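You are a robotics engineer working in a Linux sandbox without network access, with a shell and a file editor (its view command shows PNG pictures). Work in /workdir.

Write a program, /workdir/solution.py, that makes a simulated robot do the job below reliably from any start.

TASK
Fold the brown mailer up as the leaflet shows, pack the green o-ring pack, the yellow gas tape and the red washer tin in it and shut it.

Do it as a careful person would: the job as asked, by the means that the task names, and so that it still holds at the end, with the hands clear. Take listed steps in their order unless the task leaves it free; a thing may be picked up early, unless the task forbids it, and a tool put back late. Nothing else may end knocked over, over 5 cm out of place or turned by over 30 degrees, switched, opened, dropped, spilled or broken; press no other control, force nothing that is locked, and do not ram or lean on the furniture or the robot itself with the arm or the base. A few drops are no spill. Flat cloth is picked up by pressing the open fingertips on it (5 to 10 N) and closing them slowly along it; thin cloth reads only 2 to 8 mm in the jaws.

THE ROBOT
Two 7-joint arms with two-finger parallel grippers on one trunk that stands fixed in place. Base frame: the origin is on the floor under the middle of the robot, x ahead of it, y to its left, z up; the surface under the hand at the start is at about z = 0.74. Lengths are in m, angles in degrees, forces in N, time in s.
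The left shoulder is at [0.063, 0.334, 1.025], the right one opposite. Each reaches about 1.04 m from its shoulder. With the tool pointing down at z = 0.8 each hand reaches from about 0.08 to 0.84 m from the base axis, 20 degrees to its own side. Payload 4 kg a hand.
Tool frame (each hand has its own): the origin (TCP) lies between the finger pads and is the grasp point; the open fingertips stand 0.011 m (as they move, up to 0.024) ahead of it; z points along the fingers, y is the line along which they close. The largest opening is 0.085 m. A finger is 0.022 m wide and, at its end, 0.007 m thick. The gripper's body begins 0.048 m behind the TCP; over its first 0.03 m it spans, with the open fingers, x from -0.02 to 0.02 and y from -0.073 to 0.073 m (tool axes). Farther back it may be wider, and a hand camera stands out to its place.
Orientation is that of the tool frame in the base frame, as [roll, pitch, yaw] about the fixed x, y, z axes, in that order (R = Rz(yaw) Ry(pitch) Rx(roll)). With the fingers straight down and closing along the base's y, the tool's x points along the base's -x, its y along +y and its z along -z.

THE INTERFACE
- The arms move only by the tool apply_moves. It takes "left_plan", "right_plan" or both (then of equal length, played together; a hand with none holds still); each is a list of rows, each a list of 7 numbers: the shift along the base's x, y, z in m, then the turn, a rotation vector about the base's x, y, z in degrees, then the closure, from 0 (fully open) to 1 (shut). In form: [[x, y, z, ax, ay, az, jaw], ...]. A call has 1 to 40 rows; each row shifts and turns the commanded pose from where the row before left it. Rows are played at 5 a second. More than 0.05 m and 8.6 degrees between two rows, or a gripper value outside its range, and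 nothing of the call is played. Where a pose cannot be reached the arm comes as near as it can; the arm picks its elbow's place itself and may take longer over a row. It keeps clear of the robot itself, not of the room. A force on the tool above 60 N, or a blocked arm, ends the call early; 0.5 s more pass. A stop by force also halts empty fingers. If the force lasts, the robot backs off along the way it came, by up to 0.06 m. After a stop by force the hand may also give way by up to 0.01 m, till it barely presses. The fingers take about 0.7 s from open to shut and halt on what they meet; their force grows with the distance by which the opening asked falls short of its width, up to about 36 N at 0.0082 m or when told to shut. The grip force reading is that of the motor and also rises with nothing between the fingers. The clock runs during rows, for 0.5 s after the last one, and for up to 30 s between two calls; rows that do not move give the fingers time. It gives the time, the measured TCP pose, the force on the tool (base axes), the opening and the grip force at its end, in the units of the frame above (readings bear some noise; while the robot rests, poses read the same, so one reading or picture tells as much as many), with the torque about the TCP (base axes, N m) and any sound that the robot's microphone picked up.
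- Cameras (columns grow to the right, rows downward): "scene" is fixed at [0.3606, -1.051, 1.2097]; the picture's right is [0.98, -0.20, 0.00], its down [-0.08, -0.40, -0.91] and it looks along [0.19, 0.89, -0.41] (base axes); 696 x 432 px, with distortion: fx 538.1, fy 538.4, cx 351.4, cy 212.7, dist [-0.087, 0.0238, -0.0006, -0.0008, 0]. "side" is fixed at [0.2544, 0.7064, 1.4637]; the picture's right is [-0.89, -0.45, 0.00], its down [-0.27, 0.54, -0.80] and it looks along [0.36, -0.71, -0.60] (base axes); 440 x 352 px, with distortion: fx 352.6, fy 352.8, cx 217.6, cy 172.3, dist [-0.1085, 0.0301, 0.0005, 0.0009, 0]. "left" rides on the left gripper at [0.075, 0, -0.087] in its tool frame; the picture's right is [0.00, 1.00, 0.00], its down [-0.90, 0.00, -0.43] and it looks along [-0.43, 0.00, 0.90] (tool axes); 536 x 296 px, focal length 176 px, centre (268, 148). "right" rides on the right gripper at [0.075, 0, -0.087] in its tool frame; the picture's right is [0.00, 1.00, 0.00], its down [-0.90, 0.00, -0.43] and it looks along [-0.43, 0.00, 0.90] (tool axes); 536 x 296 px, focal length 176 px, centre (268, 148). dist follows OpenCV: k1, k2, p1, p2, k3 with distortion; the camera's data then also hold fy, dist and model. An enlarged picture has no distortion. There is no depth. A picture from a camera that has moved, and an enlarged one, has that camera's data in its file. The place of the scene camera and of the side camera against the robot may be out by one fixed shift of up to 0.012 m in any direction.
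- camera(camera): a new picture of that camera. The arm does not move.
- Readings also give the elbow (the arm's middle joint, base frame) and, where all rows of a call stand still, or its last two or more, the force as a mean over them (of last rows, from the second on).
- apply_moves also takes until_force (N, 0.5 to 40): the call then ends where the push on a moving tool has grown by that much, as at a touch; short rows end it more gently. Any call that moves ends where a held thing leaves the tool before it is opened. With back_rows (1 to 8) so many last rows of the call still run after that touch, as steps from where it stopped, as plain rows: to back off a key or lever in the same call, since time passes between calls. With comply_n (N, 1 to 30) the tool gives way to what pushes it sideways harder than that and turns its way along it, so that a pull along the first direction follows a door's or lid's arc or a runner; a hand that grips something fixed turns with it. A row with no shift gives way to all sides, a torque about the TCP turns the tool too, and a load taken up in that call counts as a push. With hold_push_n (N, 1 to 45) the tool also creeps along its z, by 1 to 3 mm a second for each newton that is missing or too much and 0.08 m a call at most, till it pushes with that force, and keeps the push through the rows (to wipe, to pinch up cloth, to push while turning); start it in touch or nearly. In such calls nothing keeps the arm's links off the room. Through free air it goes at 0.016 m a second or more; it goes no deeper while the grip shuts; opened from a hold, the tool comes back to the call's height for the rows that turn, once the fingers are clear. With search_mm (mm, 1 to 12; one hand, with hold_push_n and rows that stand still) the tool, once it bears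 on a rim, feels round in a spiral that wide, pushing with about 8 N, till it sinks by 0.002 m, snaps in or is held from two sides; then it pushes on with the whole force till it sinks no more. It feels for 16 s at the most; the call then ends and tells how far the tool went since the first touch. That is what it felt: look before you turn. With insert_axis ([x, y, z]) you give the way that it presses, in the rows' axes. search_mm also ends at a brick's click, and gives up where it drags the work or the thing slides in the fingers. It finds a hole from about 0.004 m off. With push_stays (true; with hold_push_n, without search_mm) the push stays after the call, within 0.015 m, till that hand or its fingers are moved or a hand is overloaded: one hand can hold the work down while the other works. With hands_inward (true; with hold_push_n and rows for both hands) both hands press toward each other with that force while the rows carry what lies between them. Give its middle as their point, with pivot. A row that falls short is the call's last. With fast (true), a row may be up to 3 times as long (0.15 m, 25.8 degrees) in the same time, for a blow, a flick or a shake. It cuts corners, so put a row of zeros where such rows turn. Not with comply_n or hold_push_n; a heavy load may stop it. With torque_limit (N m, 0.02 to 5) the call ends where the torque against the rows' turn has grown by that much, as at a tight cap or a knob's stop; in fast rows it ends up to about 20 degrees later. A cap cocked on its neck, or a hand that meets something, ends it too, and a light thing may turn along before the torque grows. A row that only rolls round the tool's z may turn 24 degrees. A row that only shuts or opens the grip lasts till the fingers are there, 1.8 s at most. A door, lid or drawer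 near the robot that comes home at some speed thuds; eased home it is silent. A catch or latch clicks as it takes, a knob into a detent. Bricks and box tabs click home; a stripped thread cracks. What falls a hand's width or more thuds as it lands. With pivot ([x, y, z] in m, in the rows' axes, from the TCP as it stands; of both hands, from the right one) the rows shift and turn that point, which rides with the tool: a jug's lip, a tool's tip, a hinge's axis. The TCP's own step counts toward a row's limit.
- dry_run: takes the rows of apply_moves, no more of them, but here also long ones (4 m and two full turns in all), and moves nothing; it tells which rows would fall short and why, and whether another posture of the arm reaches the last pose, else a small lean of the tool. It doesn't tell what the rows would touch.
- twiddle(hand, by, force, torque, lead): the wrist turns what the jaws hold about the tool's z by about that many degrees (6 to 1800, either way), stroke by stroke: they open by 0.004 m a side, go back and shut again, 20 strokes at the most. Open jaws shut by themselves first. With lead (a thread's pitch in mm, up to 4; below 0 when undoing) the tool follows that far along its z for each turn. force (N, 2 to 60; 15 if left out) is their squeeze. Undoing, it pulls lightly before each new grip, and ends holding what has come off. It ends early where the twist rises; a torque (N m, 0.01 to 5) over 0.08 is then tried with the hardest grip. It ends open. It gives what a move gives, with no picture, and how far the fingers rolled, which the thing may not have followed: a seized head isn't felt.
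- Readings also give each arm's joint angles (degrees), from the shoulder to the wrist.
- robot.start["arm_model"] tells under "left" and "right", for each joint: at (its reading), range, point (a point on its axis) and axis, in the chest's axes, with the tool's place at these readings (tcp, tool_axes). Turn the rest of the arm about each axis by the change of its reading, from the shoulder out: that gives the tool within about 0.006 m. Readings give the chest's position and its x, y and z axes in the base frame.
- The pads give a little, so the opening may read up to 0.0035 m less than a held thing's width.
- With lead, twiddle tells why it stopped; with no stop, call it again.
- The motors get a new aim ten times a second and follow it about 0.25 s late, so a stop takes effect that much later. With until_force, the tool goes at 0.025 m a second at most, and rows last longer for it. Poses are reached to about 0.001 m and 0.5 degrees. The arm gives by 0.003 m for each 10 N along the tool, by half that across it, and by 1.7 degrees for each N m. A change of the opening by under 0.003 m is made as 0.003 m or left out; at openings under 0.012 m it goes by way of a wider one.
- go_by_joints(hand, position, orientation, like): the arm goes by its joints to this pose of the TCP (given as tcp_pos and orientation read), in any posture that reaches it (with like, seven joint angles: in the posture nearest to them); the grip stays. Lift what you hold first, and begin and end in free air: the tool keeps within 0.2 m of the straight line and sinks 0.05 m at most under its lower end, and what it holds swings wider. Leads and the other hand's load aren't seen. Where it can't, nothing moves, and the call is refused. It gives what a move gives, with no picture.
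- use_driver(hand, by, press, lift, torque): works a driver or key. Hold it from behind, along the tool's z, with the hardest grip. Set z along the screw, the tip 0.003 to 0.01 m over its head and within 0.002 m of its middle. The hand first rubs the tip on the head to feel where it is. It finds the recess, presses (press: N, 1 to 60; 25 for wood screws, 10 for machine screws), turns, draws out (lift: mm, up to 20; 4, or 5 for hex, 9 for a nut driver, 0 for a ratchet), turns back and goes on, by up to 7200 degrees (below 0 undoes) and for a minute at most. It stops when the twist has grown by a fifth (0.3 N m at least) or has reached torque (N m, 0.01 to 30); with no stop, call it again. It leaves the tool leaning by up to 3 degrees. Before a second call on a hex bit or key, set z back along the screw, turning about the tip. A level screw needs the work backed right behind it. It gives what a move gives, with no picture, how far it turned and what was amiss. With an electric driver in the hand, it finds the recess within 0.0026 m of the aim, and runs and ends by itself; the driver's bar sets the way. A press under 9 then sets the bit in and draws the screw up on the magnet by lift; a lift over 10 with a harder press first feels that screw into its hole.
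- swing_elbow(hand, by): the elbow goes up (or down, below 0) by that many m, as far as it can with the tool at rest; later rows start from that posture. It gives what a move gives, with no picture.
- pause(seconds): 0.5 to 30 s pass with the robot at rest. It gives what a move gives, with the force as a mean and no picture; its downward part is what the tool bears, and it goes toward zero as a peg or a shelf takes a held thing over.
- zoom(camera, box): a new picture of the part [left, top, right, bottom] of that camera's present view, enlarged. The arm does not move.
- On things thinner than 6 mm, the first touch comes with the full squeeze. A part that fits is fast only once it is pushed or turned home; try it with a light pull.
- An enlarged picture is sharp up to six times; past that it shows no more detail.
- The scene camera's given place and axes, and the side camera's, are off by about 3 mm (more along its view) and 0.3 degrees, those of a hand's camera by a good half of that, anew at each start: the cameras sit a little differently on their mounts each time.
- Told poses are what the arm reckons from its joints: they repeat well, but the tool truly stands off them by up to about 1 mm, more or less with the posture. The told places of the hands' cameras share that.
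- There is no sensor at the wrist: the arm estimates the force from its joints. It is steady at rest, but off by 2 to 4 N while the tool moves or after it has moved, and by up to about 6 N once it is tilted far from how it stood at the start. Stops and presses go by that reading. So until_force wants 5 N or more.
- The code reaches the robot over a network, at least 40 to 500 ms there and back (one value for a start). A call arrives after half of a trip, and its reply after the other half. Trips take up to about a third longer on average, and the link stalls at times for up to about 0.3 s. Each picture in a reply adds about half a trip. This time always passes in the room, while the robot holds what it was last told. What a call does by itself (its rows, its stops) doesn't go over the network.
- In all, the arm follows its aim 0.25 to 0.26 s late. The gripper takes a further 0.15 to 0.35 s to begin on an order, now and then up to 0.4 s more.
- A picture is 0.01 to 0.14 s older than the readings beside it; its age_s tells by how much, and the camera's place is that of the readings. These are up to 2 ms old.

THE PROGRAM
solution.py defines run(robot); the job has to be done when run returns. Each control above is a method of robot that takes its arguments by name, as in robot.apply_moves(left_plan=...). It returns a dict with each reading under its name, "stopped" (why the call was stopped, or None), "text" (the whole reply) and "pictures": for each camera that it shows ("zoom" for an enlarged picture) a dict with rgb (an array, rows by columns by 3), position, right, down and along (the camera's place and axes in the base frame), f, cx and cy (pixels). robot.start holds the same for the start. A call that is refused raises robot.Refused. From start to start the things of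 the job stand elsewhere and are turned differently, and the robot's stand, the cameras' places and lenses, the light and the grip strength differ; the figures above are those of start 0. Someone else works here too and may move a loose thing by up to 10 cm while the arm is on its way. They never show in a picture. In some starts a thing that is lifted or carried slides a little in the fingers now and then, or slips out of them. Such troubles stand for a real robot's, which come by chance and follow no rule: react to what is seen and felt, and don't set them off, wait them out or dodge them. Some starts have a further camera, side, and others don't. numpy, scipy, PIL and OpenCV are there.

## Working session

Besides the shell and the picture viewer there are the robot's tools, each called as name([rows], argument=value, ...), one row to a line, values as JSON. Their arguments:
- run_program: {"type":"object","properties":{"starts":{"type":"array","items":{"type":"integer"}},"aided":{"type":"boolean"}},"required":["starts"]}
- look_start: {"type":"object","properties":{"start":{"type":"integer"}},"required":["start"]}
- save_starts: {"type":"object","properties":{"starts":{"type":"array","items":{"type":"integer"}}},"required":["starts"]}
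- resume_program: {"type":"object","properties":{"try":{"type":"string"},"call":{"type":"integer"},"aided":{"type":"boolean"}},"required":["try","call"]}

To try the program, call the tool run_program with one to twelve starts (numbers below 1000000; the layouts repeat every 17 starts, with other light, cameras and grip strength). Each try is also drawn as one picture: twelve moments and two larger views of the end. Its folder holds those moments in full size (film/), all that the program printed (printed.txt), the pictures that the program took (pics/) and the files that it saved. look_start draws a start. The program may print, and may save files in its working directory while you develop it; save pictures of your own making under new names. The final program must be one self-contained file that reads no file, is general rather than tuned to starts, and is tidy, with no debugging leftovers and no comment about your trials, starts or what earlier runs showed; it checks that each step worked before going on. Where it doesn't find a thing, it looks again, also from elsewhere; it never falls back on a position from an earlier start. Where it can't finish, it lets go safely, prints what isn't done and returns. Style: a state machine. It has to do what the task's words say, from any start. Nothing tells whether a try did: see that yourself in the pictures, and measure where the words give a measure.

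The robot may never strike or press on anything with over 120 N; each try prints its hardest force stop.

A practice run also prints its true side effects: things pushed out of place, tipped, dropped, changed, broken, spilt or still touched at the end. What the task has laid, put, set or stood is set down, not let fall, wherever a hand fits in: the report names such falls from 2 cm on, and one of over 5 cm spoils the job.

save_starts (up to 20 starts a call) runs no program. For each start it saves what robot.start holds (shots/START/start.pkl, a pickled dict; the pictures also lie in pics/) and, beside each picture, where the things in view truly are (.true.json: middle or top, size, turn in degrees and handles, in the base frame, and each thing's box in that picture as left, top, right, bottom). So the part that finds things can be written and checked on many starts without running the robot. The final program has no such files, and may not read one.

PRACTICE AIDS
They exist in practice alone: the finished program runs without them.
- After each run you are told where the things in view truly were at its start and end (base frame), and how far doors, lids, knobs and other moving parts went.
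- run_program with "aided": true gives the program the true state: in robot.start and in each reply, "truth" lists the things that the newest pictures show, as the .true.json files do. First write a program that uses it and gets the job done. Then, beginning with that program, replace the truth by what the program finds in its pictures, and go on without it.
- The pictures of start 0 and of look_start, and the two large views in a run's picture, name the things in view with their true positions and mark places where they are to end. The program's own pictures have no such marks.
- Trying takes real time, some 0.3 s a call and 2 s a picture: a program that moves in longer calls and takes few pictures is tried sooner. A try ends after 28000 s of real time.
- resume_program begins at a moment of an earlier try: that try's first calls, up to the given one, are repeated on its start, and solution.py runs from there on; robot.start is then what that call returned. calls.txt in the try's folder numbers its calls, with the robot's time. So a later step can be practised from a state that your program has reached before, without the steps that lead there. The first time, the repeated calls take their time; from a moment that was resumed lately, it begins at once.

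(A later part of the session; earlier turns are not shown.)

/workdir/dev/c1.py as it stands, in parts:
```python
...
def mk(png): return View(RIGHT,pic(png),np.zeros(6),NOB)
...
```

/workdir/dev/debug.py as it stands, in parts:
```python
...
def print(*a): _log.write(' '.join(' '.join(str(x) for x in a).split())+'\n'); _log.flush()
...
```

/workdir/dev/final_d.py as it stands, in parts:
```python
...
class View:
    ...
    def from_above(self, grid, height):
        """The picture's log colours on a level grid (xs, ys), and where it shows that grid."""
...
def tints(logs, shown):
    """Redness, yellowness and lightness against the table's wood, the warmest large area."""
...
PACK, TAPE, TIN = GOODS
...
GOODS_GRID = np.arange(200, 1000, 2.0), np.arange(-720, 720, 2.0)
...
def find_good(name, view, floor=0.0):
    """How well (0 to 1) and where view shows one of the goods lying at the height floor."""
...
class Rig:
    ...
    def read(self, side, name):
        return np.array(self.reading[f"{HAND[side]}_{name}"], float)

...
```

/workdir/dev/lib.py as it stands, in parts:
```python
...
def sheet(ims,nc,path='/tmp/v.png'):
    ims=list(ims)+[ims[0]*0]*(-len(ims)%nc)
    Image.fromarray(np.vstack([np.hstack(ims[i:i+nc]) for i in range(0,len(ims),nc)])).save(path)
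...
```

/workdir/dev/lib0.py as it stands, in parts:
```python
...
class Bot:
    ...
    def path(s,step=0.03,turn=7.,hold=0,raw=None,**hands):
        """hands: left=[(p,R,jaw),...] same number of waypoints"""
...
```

View /workdir/dev/ends.png

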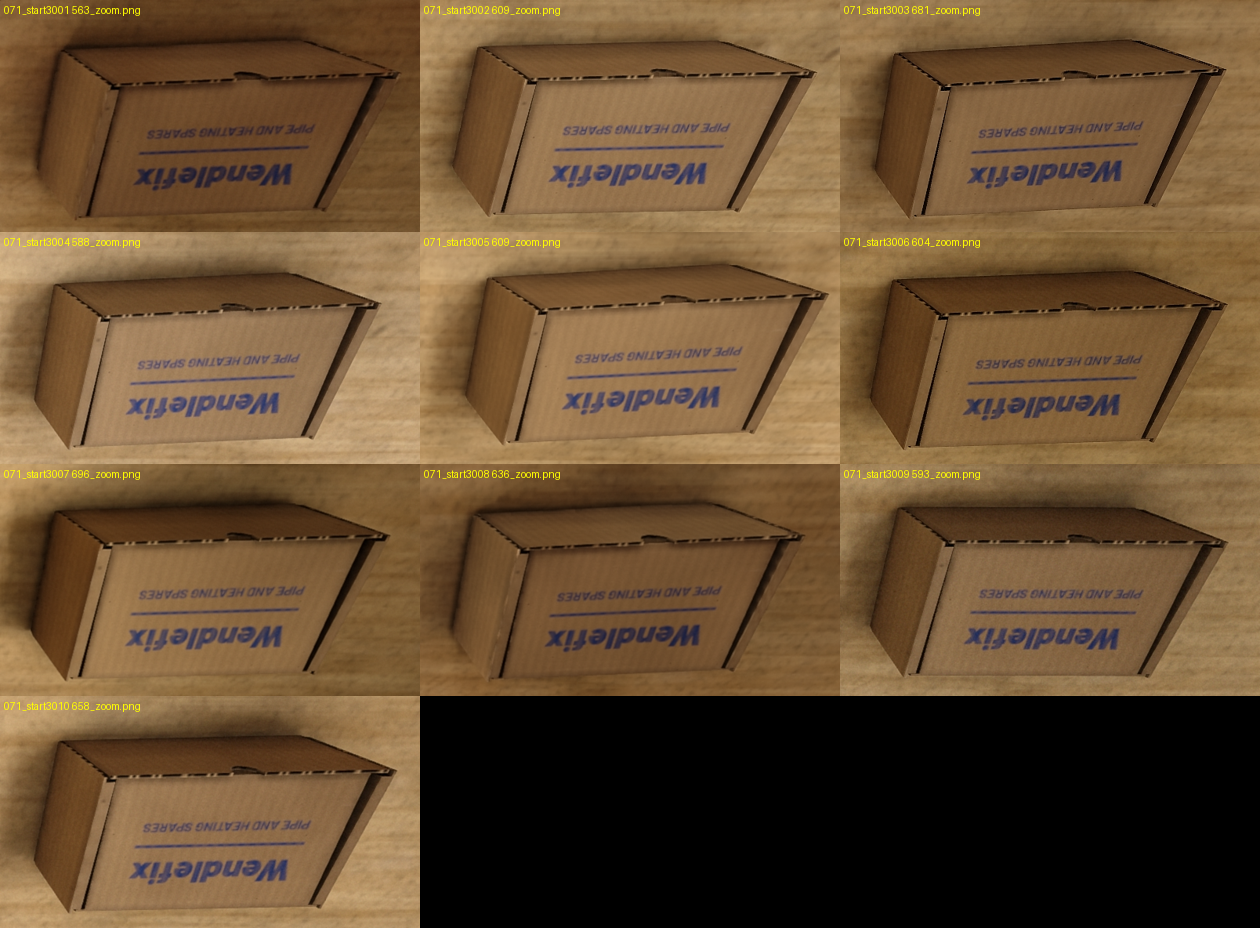

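View /workdir/runs/071_start3010/film.png

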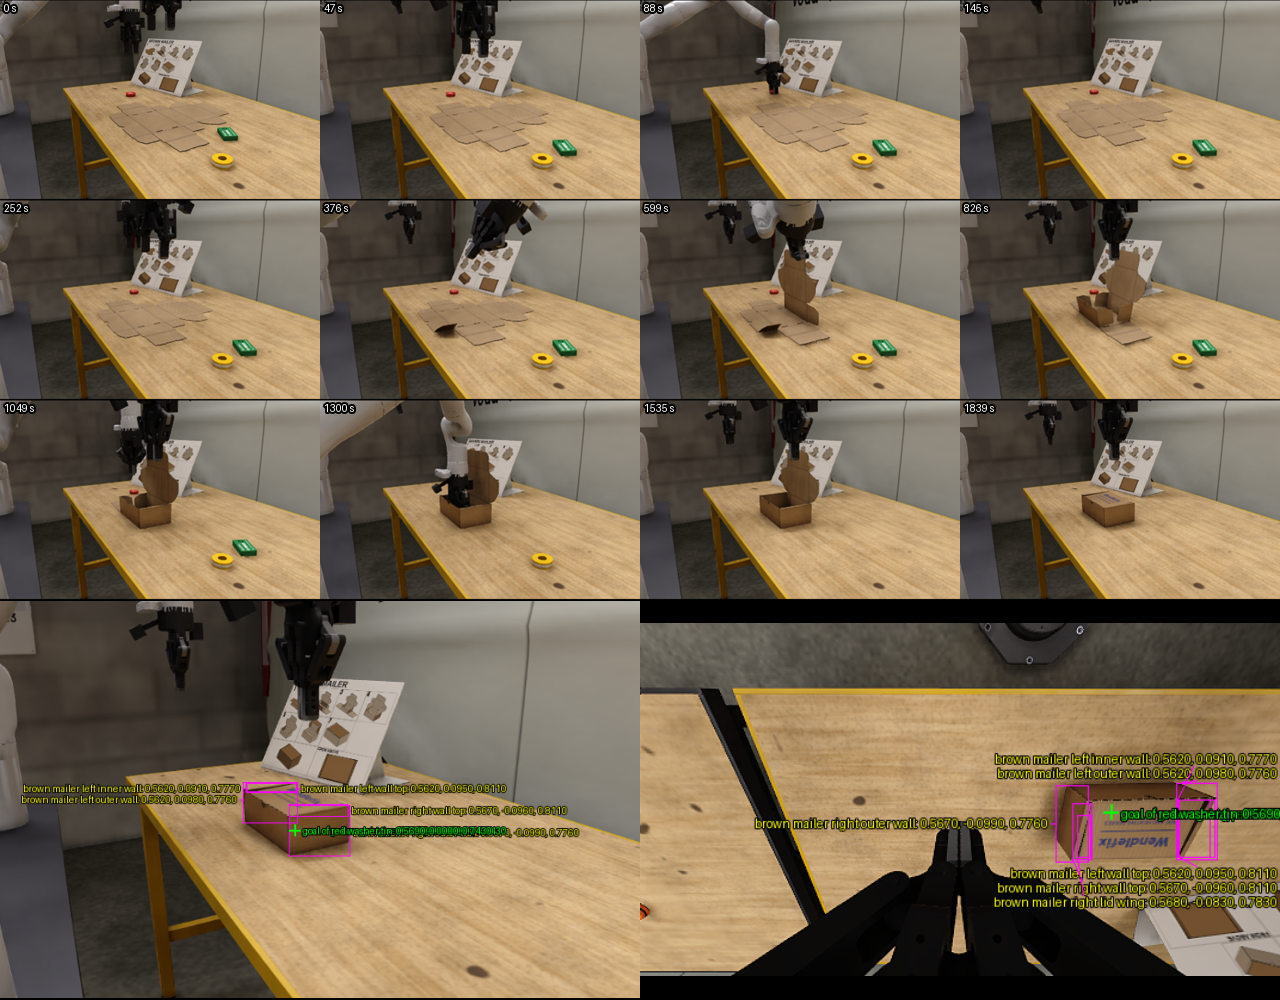

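run_program(starts=[3011,3012,3013,3014,3015,3016,3017])

```text
start 3011: the program ran to its end; ended at 1526 s after 527 calls; force stops 0; side effects: none; picture: runs/072_start3011/film.png
truly, at the start (base frame, m): brown mailer middle [0.605, -0.011, 0.741], turned -111.0 degrees; green o-ring pack middle [0.77, -0.272, 0.748], turned 40.0 degrees; brown mailer inside top [0.609, -0.012, 0.743], turned -111.0 degrees; yellow gas tape middle [0.552, -0.306, 0.748], turned 136.0 degrees; red washer tin middle [0.735, 0.322, 0.748], turned -119.0 degrees; brown mailer left front ear middle [0.563, 0.135, 0.741], turned to -0.0 degrees (shut 90.0, open 0.0); brown mailer front wall middle [0.518, 0.023, 0.741], turned to 0.0 degrees (shut 90.0, open 0.0); brown mailer left outer wall middle [0.653, 0.113, 0.741], turned to -0.0 degrees (shut 90.0, open 0.0); brown mailer left wall top middle [0.667, 0.148, 0.741], turned to 0.0 degrees (shut 90.0, open 0.0); brown mailer left inner wall middle [0.68, 0.183, 0.741], turned to 0.0 degrees (shut 90.0, open 0.0); brown mailer right inner wall middle [0.53, -0.205, 0.741], turned to 0.0 degrees (shut 90.0, open 0.0); brown mailer left back ear middle [0.735, 0.069, 0.741], turned to 0.0 degrees (shut 90.0, open 0.0); brown mailer right front ear middle [0.475, -0.091, 0.741], turned to -0.0 degrees (shut 90.0, open 0.0); brown mailer right wall top middle [0.544, -0.17, 0.741], turned to 0.0 degrees (shut 90.0, open 0.0); brown mailer back wall middle [0.693, -0.045, 0.741], turned to -0.0 degrees (shut 90.0, open 0.0); brown mailer right outer wall middle [0.557, -0.135, 0.741], turned to -0.0 degrees (shut 90.0, open 0.0)
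truly, at the end (base frame, m): brown mailer middle [0.558, 0.002, 0.741], turned -88.0 degrees; green o-ring pack middle [0.539, 0.001, 0.751], turned 94.0 degrees; brown mailer inside top [0.562, 0.002, 0.743], turned -88.0 degrees; yellow gas tape middle [0.589, -0.043, 0.751], turned 144.0 degrees; red washer tin middle [0.584, 0.025, 0.751], turned -117.0 degrees; brown mailer left wall top middle [0.554, 0.097, 0.81], turned to 91.5 degrees (shut 90.0, open 0.0); brown mailer right wall top middle [0.562, -0.093, 0.81], turned to 90.7 degrees (shut 90.0, open 0.0); brown mailer left front ear middle [0.521, 0.095, 0.775], turned to 89.5 degrees (shut 90.0, open 0.0); brown mailer right front ear middle [0.529, -0.095, 0.775], turned to 89.5 degrees (shut 90.0, open 0.0); brown mailer left outer wall middle [0.554, 0.1, 0.776], turned to 89.6 degrees (shut 90.0, open 0.0); brown mailer left inner wall middle [0.554, 0.093, 0.776], turned to 87.9 degrees (shut 90.0, open 0.0); brown mailer right outer wall middle [0.562, -0.097, 0.776], turned to 89.6 degrees (shut 90.0, open 0.0); brown mailer left lid wing middle [0.556, 0.083, 0.783], turned to 103.2 degrees (shut 90.0, open 0.0); brown mailer right inner wall middle [0.562, -0.09, 0.776], turned to 88.7 degrees (shut 90.0, open 0.0); brown mailer right lid wing middle [0.563, -0.08, 0.783], turned to 102.5 degrees (shut 90.0, open 0.0); brown mailer left back ear middle [0.586, 0.098, 0.774], turned to 89.5 degrees (shut 90.0, open 0.0)
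truly, parts that move: brown mailer left front ear turns from 90 (shut) to 0 (open) degrees: -0 at the start, -46.1 to 170.6 on the way, 89.5 at the end; brown mailer front wall turns from 90 (shut) to 0 (open) degrees: 0 at the start, -0.3 to 153.4 on the way, 89.2 at the end; brown mailer left outer wall turns from 90 (shut) to 0 (open) degrees: -0 at the start, -0 to 90.3 on the way, 89.6 at the end; brown mailer left wall top turns from 90 (shut) to 0 (open) degrees: 0 at the start, -0.4 to 98.2 on the way, 91.5 at the end; brown mailer left inner wall turns from 90 (shut) to 0 (open) degrees: 0 at the start, -1.1 to 107 on the way, 87.9 at the end; brown mailer right inner wall turns from 90 (shut) to 0 (open) degrees: 0 at the start, -0.2 to 107.4 on the way, 88.7 at the end; brown mailer left back ear turns from 90 (shut) to 0 (open) degrees: 0 at the start, -46.8 to 165.2 on the way, 89.5 at the end; brown mailer right front ear turns from 90 (shut) to 0 (open) degrees: -0 at the start, -60.4 to 166.7 on the way, 89.5 at the end
The mailer is folded, packed and shut.

start 3012: the program ran to its end; ended at 1841 s after 577 calls; force stops 0; side effects: none; picture: runs/072_start3012/film.png
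truly, at the start (base frame, m): brown mailer middle [0.595, 0.028, 0.741], turned -122.0 degrees; green o-ring pack middle [0.65, -0.289, 0.748], turned 113.0 degrees; brown mailer inside top [0.598, 0.026, 0.743], turned -122.0 degrees; yellow gas tape middle [0.555, -0.258, 0.748], turned -120.0 degrees; red washer tin middle [0.517, 0.404, 0.748], turned -42.0 degrees; brown mailer left front ear middle [0.581, 0.18, 0.741], turned to -0.0 degrees (shut 90.0, open 0.0); brown mailer front wall middle [0.516, 0.078, 0.741], turned to 0.0 degrees (shut 90.0, open 0.0); brown mailer right inner wall middle [0.484, -0.148, 0.741], turned to 0.0 degrees (shut 90.0, open 0.0); brown mailer right wall top middle [0.504, -0.117, 0.741], turned to 0.0 degrees (shut 90.0, open 0.0); brown mailer left outer wall middle [0.665, 0.141, 0.741], turned to -0.0 degrees (shut 90.0, open 0.0); brown mailer left wall top middle [0.685, 0.173, 0.741], turned to 0.0 degrees (shut 90.0, open 0.0); brown mailer right outer wall middle [0.524, -0.085, 0.741], turned to -0.0 degrees (shut 90.0, open 0.0); brown mailer left inner wall middle [0.705, 0.204, 0.741], turned to 0.0 degrees (shut 90.0, open 0.0); brown mailer right front ear middle [0.452, -0.026, 0.741], turned to -0.0 degrees (shut 90.0, open 0.0); brown mailer right back ear middle [0.608, -0.124, 0.741], turned to 0.0 degrees (shut 90.0, open 0.0); brown mailer left back ear middle [0.737, 0.082, 0.741], turned to 0.0 degrees (shut 90.0, open 0.0)
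truly, at the end (base frame, m): brown mailer middle [0.564, 0.002, 0.741], turned -86.0 degrees; green o-ring pack middle [0.544, 0.003, 0.751], turned 95.0 degrees; brown mailer inside top [0.568, 0.002, 0.743], turned -86.0 degrees; yellow gas tape middle [0.595, -0.041, 0.751], turned -122.0 degrees; red washer tin middle [0.59, 0.028, 0.751], turned -39.0 degrees; brown mailer left wall top middle [0.556, 0.097, 0.81], turned to 92.2 degrees (shut 90.0, open 0.0); brown mailer right wall top middle [0.571, -0.093, 0.81], turned to 91.2 degrees (shut 90.0, open 0.0); brown mailer left front ear middle [0.523, 0.094, 0.775], turned to 89.5 degrees (shut 90.0, open 0.0); brown mailer right front ear middle [0.538, -0.095, 0.775], turned to 89.5 degrees (shut 90.0, open 0.0); brown mailer left outer wall middle [0.556, 0.1, 0.776], turned to 89.6 degrees (shut 90.0, open 0.0); brown mailer left inner wall middle [0.557, 0.093, 0.776], turned to 87.2 degrees (shut 90.0, open 0.0); brown mailer left lid wing middle [0.559, 0.083, 0.783], turned to 103.2 degrees (shut 90.0, open 0.0); brown mailer right outer wall middle [0.571, -0.096, 0.776], turned to 89.6 degrees (shut 90.0, open 0.0); brown mailer right inner wall middle [0.57, -0.089, 0.776], turned to 88.2 degrees (shut 90.0, open 0.0); brown mailer right lid wing middle [0.571, -0.079, 0.783], turned to 102.7 degrees (shut 90.0, open 0.0); brown mailer left back ear middle [0.588, 0.099, 0.774], turned to 89.5 degrees (shut 90.0, open 0.0)
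truly, parts that move: brown mailer left front ear turns from 90 (shut) to 0 (open) degrees: -0 at the start, -47.1 to 168.7 on the way, 89.5 at the end; brown mailer front wall turns from 90 (shut) to 0 (open) degrees: 0 at the start, 0 to 153.6 on the way, 89.2 at the end; brown mailer right inner wall turns from 90 (shut) to 0 (open) degrees: 0 at the start, 0 to 107.5 on the way, 88.2 at the end; brown mailer right wall top turns from 90 (shut) to 0 (open) degrees: 0 at the start, 0 to 98.4 on the way, 91.2 at the end; brown mailer left outer wall turns from 90 (shut) to 0 (open) degrees: -0 at the start, -0 to 90.3 on the way, 89.6 at the end; brown mailer left wall top turns from 90 (shut) to 0 (open) degrees: 0 at the start, -0.2 to 98.2 on the way, 92.2 at the end; brown mailer right outer wall turns from 90 (shut) to 0 (open) degrees: -0 at the start, -0 to 90.4 on the way, 89.6 at the end; brown mailer left inner wall turns from 90 (shut) to 0 (open) degrees: 0 at the start, -1.4 to 106.9 on the way, 87.2 at the end
The mailer is folded, packed and shut.

start 3013: the program ran to its end; ended at 1459 s after 512 calls; force stops 0; side effects: none; picture: runs/072_start3013/film.png
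truly, at the start (base frame, m): brown mailer middle [0.557, -0.058, 0.741], turned -98.0 degrees; green o-ring pack middle [0.724, -0.319, 0.748], turned -162.0 degrees; brown mailer inside top [0.561, -0.059, 0.743], turned -98.0 degrees; yellow gas tape middle [0.584, -0.442, 0.748], turned 42.0 degrees; red washer tin middle [0.679, 0.296, 0.748], turned 62.0 degrees; brown mailer right inner wall middle [0.529, -0.264, 0.741], turned to 0.0 degrees (shut 90.0, open 0.0); brown mailer right wall top middle [0.534, -0.228, 0.741], turned to 0.0 degrees (shut 90.0, open 0.0); brown mailer left inner wall middle [0.585, 0.148, 0.741], turned to 0.0 degrees (shut 90.0, open 0.0); brown mailer left wall top middle [0.58, 0.111, 0.741], turned to 0.0 degrees (shut 90.0, open 0.0); brown mailer left front ear middle [0.482, 0.074, 0.741], turned to -0.0 degrees (shut 90.0, open 0.0); brown mailer left outer wall middle [0.575, 0.073, 0.741], turned to -0.0 degrees (shut 90.0, open 0.0); brown mailer right outer wall middle [0.539, -0.19, 0.741], turned to -0.0 degrees (shut 90.0, open 0.0); brown mailer right back ear middle [0.632, -0.191, 0.741], turned to 0.0 degrees (shut 90.0, open 0.0); brown mailer left back ear middle [0.665, 0.049, 0.741], turned to 0.0 degrees (shut 90.0, open 0.0); brown mailer right front ear middle [0.449, -0.166, 0.741], turned to -0.0 degrees (shut 90.0, open 0.0); brown mailer front wall middle [0.465, -0.046, 0.741], turned to 0.0 degrees (shut 90.0, open 0.0)
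truly, at the end (base frame, m): brown mailer middle [0.561, 0.001, 0.741], turned -87.0 degrees; green o-ring pack middle [0.538, 0.007, 0.751], turned -86.0 degrees; brown mailer inside top [0.565, 0.001, 0.743], turned -87.0 degrees; yellow gas tape middle [0.59, -0.041, 0.751], turned 50.0 degrees; red washer tin middle [0.584, 0.027, 0.751], turned 65.0 degrees; brown mailer left wall top middle [0.556, 0.096, 0.811], turned to 89.5 degrees (shut 90.0, open 0.0); brown mailer right wall top middle [0.566, -0.095, 0.81], turned to 90.7 degrees (shut 90.0, open 0.0); brown mailer left front ear middle [0.523, 0.094, 0.775], turned to 89.5 degrees (shut 90.0, open 0.0); brown mailer right front ear middle [0.533, -0.096, 0.775], turned to 89.5 degrees (shut 90.0, open 0.0); brown mailer left outer wall middle [0.556, 0.099, 0.776], turned to 89.6 degrees (shut 90.0, open 0.0); brown mailer left inner wall middle [0.556, 0.092, 0.777], turned to 89.9 degrees (shut 90.0, open 0.0); brown mailer right outer wall middle [0.566, -0.098, 0.776], turned to 89.6 degrees (shut 90.0, open 0.0); brown mailer left lid wing middle [0.558, 0.082, 0.783], turned to 103.2 degrees (shut 90.0, open 0.0); brown mailer right inner wall middle [0.566, -0.091, 0.776], turned to 88.7 degrees (shut 90.0, open 0.0); brown mailer right lid wing middle [0.567, -0.082, 0.783], turned to 100.4 degrees (shut 90.0, open 0.0); brown mailer left back ear middle [0.588, 0.097, 0.774], turned to 89.5 degrees (shut 90.0, open 0.0)
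truly, parts that move: brown mailer right inner wall turns from 90 (shut) to 0 (open) degrees: 0 at the start, 0 to 103.6 on the way, 88.7 at the end; brown mailer right wall top turns from 90 (shut) to 0 (open) degrees: 0 at the start, 0 to 95.9 on the way, 90.7 at the end; brown mailer left inner wall turns from 90 (shut) to 0 (open) degrees: 0 at the start, -1.2 to 104.1 on the way, 89.9 at the end; brown mailer left wall top turns from 90 (shut) to 0 (open) degrees: 0 at the start, 0 to 98.4 on the way, 89.5 at the end; brown mailer left front ear turns from 90 (shut) to 0 (open) degrees: -0 at the start, -30.4 to 169.7 on the way, 89.5 at the end; brown mailer left outer wall turns from 90 (shut) to 0 (open) degrees: -0 at the start, -0 to 90.4 on the way, 89.6 at the end; brown mailer right outer wall turns from 90 (shut) to 0 (open) degrees: -0 at the start, -0 to 90.6 on the way, 89.6 at the end; brown mailer right back ear turns from 90 (shut) to 0 (open) degrees: 0 at the start, -58.8 to 163.2 on the way, 89.5 at the end
The mailer is folded, packed and shut.

start 3014: the program ran to its end; ended at 1481 s after 534 calls; force stops 0; side effects: none; picture: runs/072_start3014/film.png
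truly, at the start (base frame, m): brown mailer middle [0.553, -0.094, 0.741], turned -57.0 degrees; green o-ring pack middle [0.472, -0.456, 0.748], turned 171.0 degrees; brown mailer inside top [0.556, -0.092, 0.743], turned -57.0 degrees; yellow gas tape middle [0.377, -0.252, 0.748], turned -60.0 degrees; red washer tin middle [0.418, 0.2, 0.748], turned 6.0 degrees; brown mailer left front ear middle [0.409, -0.043, 0.741], turned to -0.0 degrees (shut 90.0, open 0.0); brown mailer left inner wall middle [0.439, 0.08, 0.741], turned to 0.0 degrees (shut 90.0, open 0.0); brown mailer left wall top middle [0.46, 0.049, 0.741], turned to 0.0 degrees (shut 90.0, open 0.0); brown mailer left outer wall middle [0.48, 0.017, 0.741], turned to -0.0 degrees (shut 90.0, open 0.0); brown mailer left back ear middle [0.564, 0.058, 0.741], turned to 0.0 degrees (shut 90.0, open 0.0); brown mailer front wall middle [0.475, -0.145, 0.741], turned to 0.0 degrees (shut 90.0, open 0.0); brown mailer right front ear middle [0.542, -0.246, 0.741], turned to -0.0 degrees (shut 90.0, open 0.0); brown mailer back wall middle [0.631, -0.043, 0.741], turned to -0.0 degrees (shut 90.0, open 0.0); brown mailer right inner wall middle [0.666, -0.269, 0.741], turned to 0.0 degrees (shut 90.0, open 0.0); brown mailer left lid wing middle [0.647, 0.101, 0.741], turned to 0.0 degrees (shut 90.0, open 0.0); brown mailer right wall top middle [0.646, -0.238, 0.741], turned to 0.0 degrees (shut 90.0, open 0.0)
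truly, at the end (base frame, m): brown mailer middle [0.551, 0.001, 0.741], turned -87.0 degrees; green o-ring pack middle [0.531, 0.001, 0.751], turned 95.0 degrees; brown mailer inside top [0.555, 0.002, 0.743], turned -87.0 degrees; yellow gas tape middle [0.582, -0.043, 0.751], turned -57.0 degrees; red washer tin middle [0.576, 0.027, 0.751], turned 12.0 degrees; brown mailer left wall top middle [0.546, 0.097, 0.81], turned to 90.9 degrees (shut 90.0, open 0.0); brown mailer right wall top middle [0.556, -0.094, 0.81], turned to 92.1 degrees (shut 90.0, open 0.0); brown mailer left front ear middle [0.513, 0.095, 0.775], turned to 89.5 degrees (shut 90.0, open 0.0); brown mailer right front ear middle [0.523, -0.095, 0.775], turned to 89.5 degrees (shut 90.0, open 0.0); brown mailer left outer wall middle [0.546, 0.1, 0.776], turned to 89.6 degrees (shut 90.0, open 0.0); brown mailer left inner wall middle [0.546, 0.093, 0.776], turned to 88.5 degrees (shut 90.0, open 0.0); brown mailer right outer wall middle [0.557, -0.097, 0.776], turned to 89.6 degrees (shut 90.0, open 0.0); brown mailer left lid wing middle [0.548, 0.083, 0.783], turned to 103.2 degrees (shut 90.0, open 0.0); brown mailer right inner wall middle [0.556, -0.09, 0.776], turned to 87.3 degrees (shut 90.0, open 0.0); brown mailer right lid wing middle [0.557, -0.081, 0.783], turned to 100.4 degrees (shut 90.0, open 0.0); brown mailer left back ear middle [0.578, 0.098, 0.774], turned to 89.5 degrees (shut 90.0, open 0.0)
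truly, parts that move: brown mailer left front ear turns from 90 (shut) to 0 (open) degrees: -0 at the start, -44.5 to 168.9 on the way, 89.5 at the end; brown mailer left inner wall turns from 90 (shut) to 0 (open) degrees: 0 at the start, -1 to 106.3 on the way, 88.5 at the end; brown mailer left wall top turns from 90 (shut) to 0 (open) degrees: 0 at the start, 0 to 98.1 on the way, 90.9 at the end; brown mailer left outer wall turns from 90 (shut) to 0 (open) degrees: -0 at the start, -0 to 90.4 on the way, 89.6 at the end; brown mailer left back ear turns from 90 (shut) to 0 (open) degrees: 0 at the start, -43.3 to 164.1 on the way, 89.5 at the end; brown mailer front wall turns from 90 (shut) to 0 (open) degrees: 0 at the start, 0 to 153.1 on the way, 89.2 at the end; brown mailer right front ear turns from 90 (shut) to 0 (open) degrees: -0 at the start, -59.6 to 166.6 on the way, 89.5 at the end; brown mailer back wall turns from 90 (shut) to 0 (open) degrees: -0 at the start, -0.1 to 152.6 on the way, 91.1 at the end
The mailer is folded, packed and shut.

start 3015: the program ran to its end; ended at 1485 s after 493 calls; force stops 0; side effects: none; picture: runs/072_start3015/film.png
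truly, at the start (base frame, m): brown mailer middle [0.557, -0.071, 0.741], turned 118.0 degrees; green o-ring pack middle [0.395, -0.395, 0.748], turned -8.0 degrees; brown mailer inside top [0.554, -0.073, 0.743], turned 118.0 degrees; yellow gas tape middle [0.502, -0.344, 0.748], turned 155.0 degrees; red washer tin middle [0.451, 0.218, 0.748], turned -101.0 degrees; brown mailer right wall top middle [0.476, 0.079, 0.741], turned to 0.0 degrees (shut 90.0, open 0.0); brown mailer right outer wall middle [0.494, 0.046, 0.741], turned to -0.0 degrees (shut 90.0, open 0.0); brown mailer right inner wall middle [0.459, 0.112, 0.741], turned to 0.0 degrees (shut 90.0, open 0.0); brown mailer right back ear middle [0.418, -0.008, 0.741], turned to 0.0 degrees (shut 90.0, open 0.0); brown mailer right front ear middle [0.581, 0.079, 0.741], turned to -0.0 degrees (shut 90.0, open 0.0); brown mailer right lid wing middle [0.34, -0.06, 0.741], turned to 0.0 degrees (shut 90.0, open 0.0); brown mailer back wall middle [0.475, -0.115, 0.741], turned to -0.0 degrees (shut 90.0, open 0.0); brown mailer left lid wing middle [0.447, -0.258, 0.741], turned to 0.0 degrees (shut 90.0, open 0.0); brown mailer front wall middle [0.639, -0.027, 0.741], turned to 0.0 degrees (shut 90.0, open 0.0); brown mailer left back ear middle [0.533, -0.222, 0.741], turned to 0.0 degrees (shut 90.0, open 0.0); brown mailer lid middle [0.394, -0.159, 0.741], turned to -0.0 degrees (shut 90.0, open 0.0)
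truly, at the end (base frame, m): brown mailer middle [0.537, 0.001, 0.741], turned -89.0 degrees; green o-ring pack middle [0.395, -0.395, 0.748], turned -8.0 degrees; brown mailer inside top [0.541, 0.001, 0.743], turned -89.0 degrees; yellow gas tape middle [0.504, -0.429, 0.748], turned 155.0 degrees; red washer tin middle [0.449, 0.423, 0.748], turned -101.0 degrees; brown mailer left lid wing middle [0.596, 0.114, 0.868], turned to 0.1 degrees (shut 90.0, open 0.0); brown mailer right lid wing middle [0.599, -0.111, 0.868], turned to 0.2 degrees (shut 90.0, open 0.0); brown mailer left wall top middle [0.536, 0.096, 0.81], turned to 90.8 degrees (shut 90.0, open 0.0); brown mailer right wall top middle [0.538, -0.094, 0.811], turned to 88.6 degrees (shut 90.0, open 0.0); brown mailer left front ear middle [0.503, 0.096, 0.775], turned to 89.5 degrees (shut 90.0, open 0.0); brown mailer right front ear middle [0.505, -0.095, 0.775], turned to 89.5 degrees (shut 90.0, open 0.0); brown mailer left outer wall middle [0.536, 0.099, 0.776], turned to 89.6 degrees (shut 90.0, open 0.0); brown mailer right outer wall middle [0.538, -0.098, 0.776], turned to 89.6 degrees (shut 90.0, open 0.0); brown mailer left inner wall middle [0.536, 0.092, 0.776], turned to 88.6 degrees (shut 90.0, open 0.0); brown mailer right inner wall middle [0.538, -0.091, 0.777], turned to 90.8 degrees (shut 90.0, open 0.0); brown mailer left back ear middle [0.569, 0.096, 0.775], turned to 89.5 degrees (shut 90.0, open 0.0)
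truly, parts that move: brown mailer right wall top turns from 90 (shut) to 0 (open) degrees: 0 at the start, 0 to 98.1 on the way, 88.6 at the end; brown mailer right outer wall turns from 90 (shut) to 0 (open) degrees: -0 at the start, -0 to 90.4 on the way, 89.6 at the end; brown mailer right inner wall turns from 90 (shut) to 0 (open) degrees: 0 at the start, 0 to 108.5 on the way, 90.8 at the end; brown mailer right back ear turns from 90 (shut) to 0 (open) degrees: 0 at the start, -58.9 to 165.2 on the way, 89.5 at the end; brown mailer right front ear turns from 90 (shut) to 0 (open) degrees: -0 at the start, -59.2 to 163.8 on the way, 89.5 at the end; brown mailer right lid wing turns from 90 (shut) to 0 (open) degrees: 0 at the start, 0 to 0.2 on the way, 0.2 at the end; brown mailer back wall turns from 90 (shut) to 0 (open) degrees: -0 at the start, -0 to 150.7 on the way, 89.3 at the end; brown mailer left lid wing turns from 90 (shut) to 0 (open) degrees: 0 at the start, 0 to 0.1 on the way, 0.1 at the end
Setback in pack: the green o-ring pack is not where it was
Setback in pack: the green o-ring pack is not where it was
Setback in pack: the green o-ring pack is not where it was
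Setback in pack: the green o-ring pack is not where it was
Setback in pack: the green o-ring pack is not where it was
Stopped: could not pack the green o-ring pack. Not done: packing the green o-ring pack, packing the yellow gas tape, packing the red washer tin, shutting it.

start 3016: the program ran to its end; ended at 1754 s after 567 calls; force stops 0; side effects: none; picture: runs/072_start3016/film.png
truly, at the start (base frame, m): brown mailer middle [0.454, -0.003, 0.741], turned -77.0 degrees; green o-ring pack middle [0.718, -0.259, 0.748], turned 176.0 degrees; brown mailer inside top [0.458, -0.002, 0.743], turned -77.0 degrees; yellow gas tape middle [0.434, -0.293, 0.748], turned 130.0 degrees; red washer tin middle [0.719, 0.205, 0.748], turned -99.0 degrees; brown mailer right inner wall middle [0.503, -0.206, 0.741], turned to 0.0 degrees (shut 90.0, open 0.0); brown mailer left outer wall middle [0.423, 0.126, 0.741], turned to -0.0 degrees (shut 90.0, open 0.0); brown mailer left wall top middle [0.414, 0.163, 0.741], turned to 0.0 degrees (shut 90.0, open 0.0); brown mailer left inner wall middle [0.406, 0.199, 0.741], turned to 0.0 degrees (shut 90.0, open 0.0); brown mailer left back ear middle [0.516, 0.136, 0.741], turned to 0.0 degrees (shut 90.0, open 0.0); brown mailer right wall top middle [0.494, -0.169, 0.741], turned to 0.0 degrees (shut 90.0, open 0.0); brown mailer left front ear middle [0.336, 0.093, 0.741], turned to -0.0 degrees (shut 90.0, open 0.0); brown mailer right outer wall middle [0.485, -0.133, 0.741], turned to -0.0 degrees (shut 90.0, open 0.0); brown mailer back wall middle [0.545, 0.019, 0.741], turned to -0.0 degrees (shut 90.0, open 0.0); brown mailer left lid wing middle [0.608, 0.15, 0.741], turned to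 0.0 degrees (shut 90.0, open 0.0); brown mailer front wall middle [0.364, -0.025, 0.741], turned to 0.0 degrees (shut 90.0, open 0.0)
truly, at the end (base frame, m): brown mailer middle [0.561, 0.0, 0.741], turned -85.0 degrees; green o-ring pack middle [0.542, 0.0, 0.751], turned 96.0 degrees; brown mailer inside top [0.565, 0.0, 0.743], turned -85.0 degrees; yellow gas tape middle [0.594, -0.041, 0.751], turned 145.0 degrees; red washer tin middle [0.588, 0.03, 0.751], turned -95.0 degrees; brown mailer left wall top middle [0.552, 0.095, 0.811], turned to 89.9 degrees (shut 90.0, open 0.0); brown mailer right wall top middle [0.57, -0.095, 0.81], turned to 91.4 degrees (shut 90.0, open 0.0); brown mailer left front ear middle [0.519, 0.092, 0.775], turned to 89.5 degrees (shut 90.0, open 0.0); brown mailer right front ear middle [0.537, -0.098, 0.775], turned to 89.5 degrees (shut 90.0, open 0.0); brown mailer left outer wall middle [0.552, 0.098, 0.776], turned to 89.6 degrees (shut 90.0, open 0.0); brown mailer left inner wall middle [0.553, 0.091, 0.777], turned to 89.5 degrees (shut 90.0, open 0.0); brown mailer left lid wing middle [0.555, 0.081, 0.783], turned to 103.2 degrees (shut 90.0, open 0.0); brown mailer right outer wall middle [0.571, -0.098, 0.776], turned to 89.6 degrees (shut 90.0, open 0.0); brown mailer right inner wall middle [0.57, -0.091, 0.776], turned to 88.0 degrees (shut 90.0, open 0.0); brown mailer right lid wing middle [0.57, -0.081, 0.783], turned to 102.7 degrees (shut 90.0, open 0.0); brown mailer left back ear middle [0.584, 0.098, 0.774], turned to 89.5 degrees (shut 90.0, open 0.0)
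truly, parts that move: brown mailer right inner wall turns from 90 (shut) to 0 (open) degrees: 0 at the start, -0.3 to 108.9 on the way, 88 at the end; brown mailer left outer wall turns from 90 (shut) to 0 (open) degrees: -0 at the start, -0 to 90.4 on the way, 89.6 at the end; brown mailer left wall top turns from 90 (shut) to 0 (open) degrees: 0 at the start, -0.4 to 98.1 on the way, 89.9 at the end; brown mailer left inner wall turns from 90 (shut) to 0 (open) degrees: 0 at the start, -0.4 to 108.5 on the way, 89.5 at the end; brown mailer left back ear turns from 90 (shut) to 0 (open) degrees: 0 at the start, -61.7 to 165 on the way, 89.5 at the end; brown mailer right wall top turns from 90 (shut) to 0 (open) degrees: 0 at the start, 0 to 97.9 on the way, 91.4 at the end; brown mailer left front ear turns from 90 (shut) to 0 (open) degrees: -0 at the start, -58.7 to 170.6 on the way, 89.5 at the end; brown mailer right outer wall turns from 90 (shut) to 0 (open) degrees: -0 at the start, -0 to 90.4 on the way, 89.6 at the end
The mailer is folded, packed and shut.

start 3017: the program ran to its end; ended at 1422 s after 501 calls; force stops 0; side effects: none; picture: runs/072_start3017/film.png
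truly, at the start (base frame, m): brown mailer middle [0.545, -0.075, 0.741], turned -78.0 degrees; green o-ring pack middle [0.526, -0.423, 0.748], turned 136.0 degrees; brown mailer inside top [0.549, -0.074, 0.743], turned -78.0 degrees; yellow gas tape middle [0.769, -0.281, 0.748], turned 61.0 degrees; red washer tin middle [0.669, 0.294, 0.748], turned 152.0 degrees; brown mailer right front ear middle [0.482, -0.213, 0.741], turned to -0.0 degrees (shut 90.0, open 0.0); brown mailer left inner wall middle [0.501, 0.128, 0.741], turned to 0.0 degrees (shut 90.0, open 0.0); brown mailer right inner wall middle [0.59, -0.278, 0.741], turned to 0.0 degrees (shut 90.0, open 0.0); brown mailer left wall top middle [0.509, 0.092, 0.741], turned to 0.0 degrees (shut 90.0, open 0.0); brown mailer right wall top middle [0.582, -0.242, 0.741], turned to 0.0 degrees (shut 90.0, open 0.0); brown mailer left front ear middle [0.429, 0.024, 0.741], turned to -0.0 degrees (shut 90.0, open 0.0); brown mailer left outer wall middle [0.517, 0.055, 0.741], turned to -0.0 degrees (shut 90.0, open 0.0); brown mailer right outer wall middle [0.574, -0.205, 0.741], turned to -0.0 degrees (shut 90.0, open 0.0); brown mailer front wall middle [0.454, -0.095, 0.741], turned to 0.0 degrees (shut 90.0, open 0.0); brown mailer left back ear middle [0.609, 0.063, 0.741], turned to 0.0 degrees (shut 90.0, open 0.0); brown mailer right back ear middle [0.662, -0.173, 0.741], turned to 0.0 degrees (shut 90.0, open 0.0)
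truly, at the end (base frame, m): brown mailer middle [0.557, -0.008, 0.741], turned -89.0 degrees; green o-ring pack middle [0.536, -0.008, 0.751], turned 92.0 degrees; brown mailer inside top [0.561, -0.008, 0.743], turned -89.0 degrees; yellow gas tape middle [0.586, -0.056, 0.751], turned 66.0 degrees; red washer tin middle [0.585, 0.014, 0.751], turned 153.0 degrees; brown mailer right wall top middle [0.559, -0.103, 0.811], turned to 90.0 degrees (shut 90.0, open 0.0); brown mailer left wall top middle [0.556, 0.087, 0.811], turned to 90.0 degrees (shut 90.0, open 0.0); brown mailer right front ear middle [0.526, -0.103, 0.775], turned to 89.5 degrees (shut 90.0, open 0.0); brown mailer right outer wall middle [0.559, -0.106, 0.776], turned to 89.6 degrees (shut 90.0, open 0.0); brown mailer left front ear middle [0.523, 0.087, 0.775], turned to 89.5 degrees (shut 90.0, open 0.0); brown mailer right inner wall middle [0.559, -0.099, 0.777], turned to 89.4 degrees (shut 90.0, open 0.0); brown mailer right lid wing middle [0.56, -0.089, 0.783], turned to 102.5 degrees (shut 90.0, open 0.0); brown mailer left outer wall middle [0.556, 0.091, 0.776], turned to 89.6 degrees (shut 90.0, open 0.0); brown mailer left inner wall middle [0.556, 0.084, 0.777], turned to 89.4 degrees (shut 90.0, open 0.0); brown mailer left lid wing middle [0.557, 0.073, 0.783], turned to 103.2 degrees (shut 90.0, open 0.0); brown mailer right back ear middle [0.591, -0.102, 0.774], turned to 89.5 degrees (shut 90.0, open 0.0)
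truly, parts that move: brown mailer right front ear turns from 90 (shut) to 0 (open) degrees: -0 at the start, -63.1 to 163 on the way, 89.5 at the end; brown mailer left inner wall turns from 90 (shut) to 0 (open) degrees: 0 at the start, -1.2 to 107.6 on the way, 89.4 at the end; brown mailer right inner wall turns from 90 (shut) to 0 (open) degrees: 0 at the start, 0 to 99.9 on the way, 89.4 at the end; brown mailer left wall top turns from 90 (shut) to 0 (open) degrees: 0 at the start, 0 to 98.3 on the way, 90 at the end; brown mailer right wall top turns from 90 (shut) to 0 (open) degrees: 0 at the start, 0 to 98.1 on the way, 90 at the end; brown mailer left front ear turns from 90 (shut) to 0 (open) degrees: -0 at the start, -60.7 to 171.8 on the way, 89.5 at the end; brown mailer left outer wall turns from 90 (shut) to 0 (open) degrees: -0 at the start, -0 to 90.4 on the way, 89.6 at the end; brown mailer right outer wall turns from 90 (shut) to 0 (open) degrees: -0 at the start, -0 to 90.4 on the way, 89.6 at the end
The mailer is folded, packed and shut.
```

```bash
cd /workdir; cat > dev/c10.py <<'E'
exec(open('/workdir/dev/c1.py').read().split("if __name__")[0])
fs=sorted(glob.glob('/workdir/runs/072_start3015/pics/*_right.png'))
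ims=[]
for f in fs[-16:]:
    v=mk(f); m,p=find_good(PACK,v); l,s=v.from_above(GOODS_GRID,8); r,g,b=cv2.split(l); t=tints(l,s)
    ref=np.dstack([r-g,g-b,g])[0,0]-np.dstack(t)[0,0]
    print(os.path.basename(f),v.eye.round(),'%.2f'%m,p and (round(p.x),round(p.y),p.yaw),'ref',ref,s.sum())
    ims.append(np.array(Image.open(f).convert('RGB')))
sheet(ims[-3:],3)
E
python3 dev/c10.py
```

```text
126_right.png [ 300. -261. 1209.] 0.95 (397, -394, 172.0) ref [0.2  0.36 5.25] 224950
439_right.png [ 300. -261. 1209.] 0.95 (398, -395, 172.0) ref [0.2  0.37 5.28] 224309
446_right.png [ 385. -470.  916.] 0.87 (393, -395, 176.0) ref [0.2  0.36 5.18] 57762
448_right.png [ 384. -471.  878.] 0.42 (391, -407, 142.0) ref [0.2  0.36 5.29] 37463
472_right.png [ 300. -261. 1209.] 0.94 (398, -395, 172.0) ref [0.2  0.37 5.18] 224945
480_right.png [ 389. -470.  916.] 0.88 (393, -395, 176.0) ref [0.2  0.36 5.24] 55849
482_right.png [ 385. -471.  879.] 0.43 (391, -407, 142.0) ref [0.2  0.36 5.23] 36944
492_right.png [ 301. -261. 1210.] 0.94 (398, -395, 172.0) ref [0.2  0.37 5.24] 225544
499_right.png [ 389. -470.  916.] 0.74 (393, -398, 172.0) ref [0.2  0.36 5.32] 56939
501_right.png [ 370. -473.  878.] 0.00 None ref [0.2  0.36 5.32] 39208
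512_right.png [ 301. -262. 1209.] 0.95 (397, -394, 172.0) ref [0.2  0.37 5.14] 226675
519_right.png [ 386. -469.  916.] 0.89 (393, -394, 174.0) ref [0.2  0.36 5.24] 57136
521_right.png [ 385. -471.  878.] 0.42 (391, -407, 142.0) ref [0.2  0.36 5.29] 37017
531_right.png [ 300. -261. 1210.] 0.95 (398, -395, 172.0) ref [0.2  0.37 5.23] 225728
539_right.png [ 389. -469.  916.] 0.88 (393, -394, 176.0) ref [0.2  0.35 5.28] 55764
541_right.png [ 386. -471.  878.] 0.43 (391, -407, 142.0) ref [0.2  0.36 5.25] 36496
```

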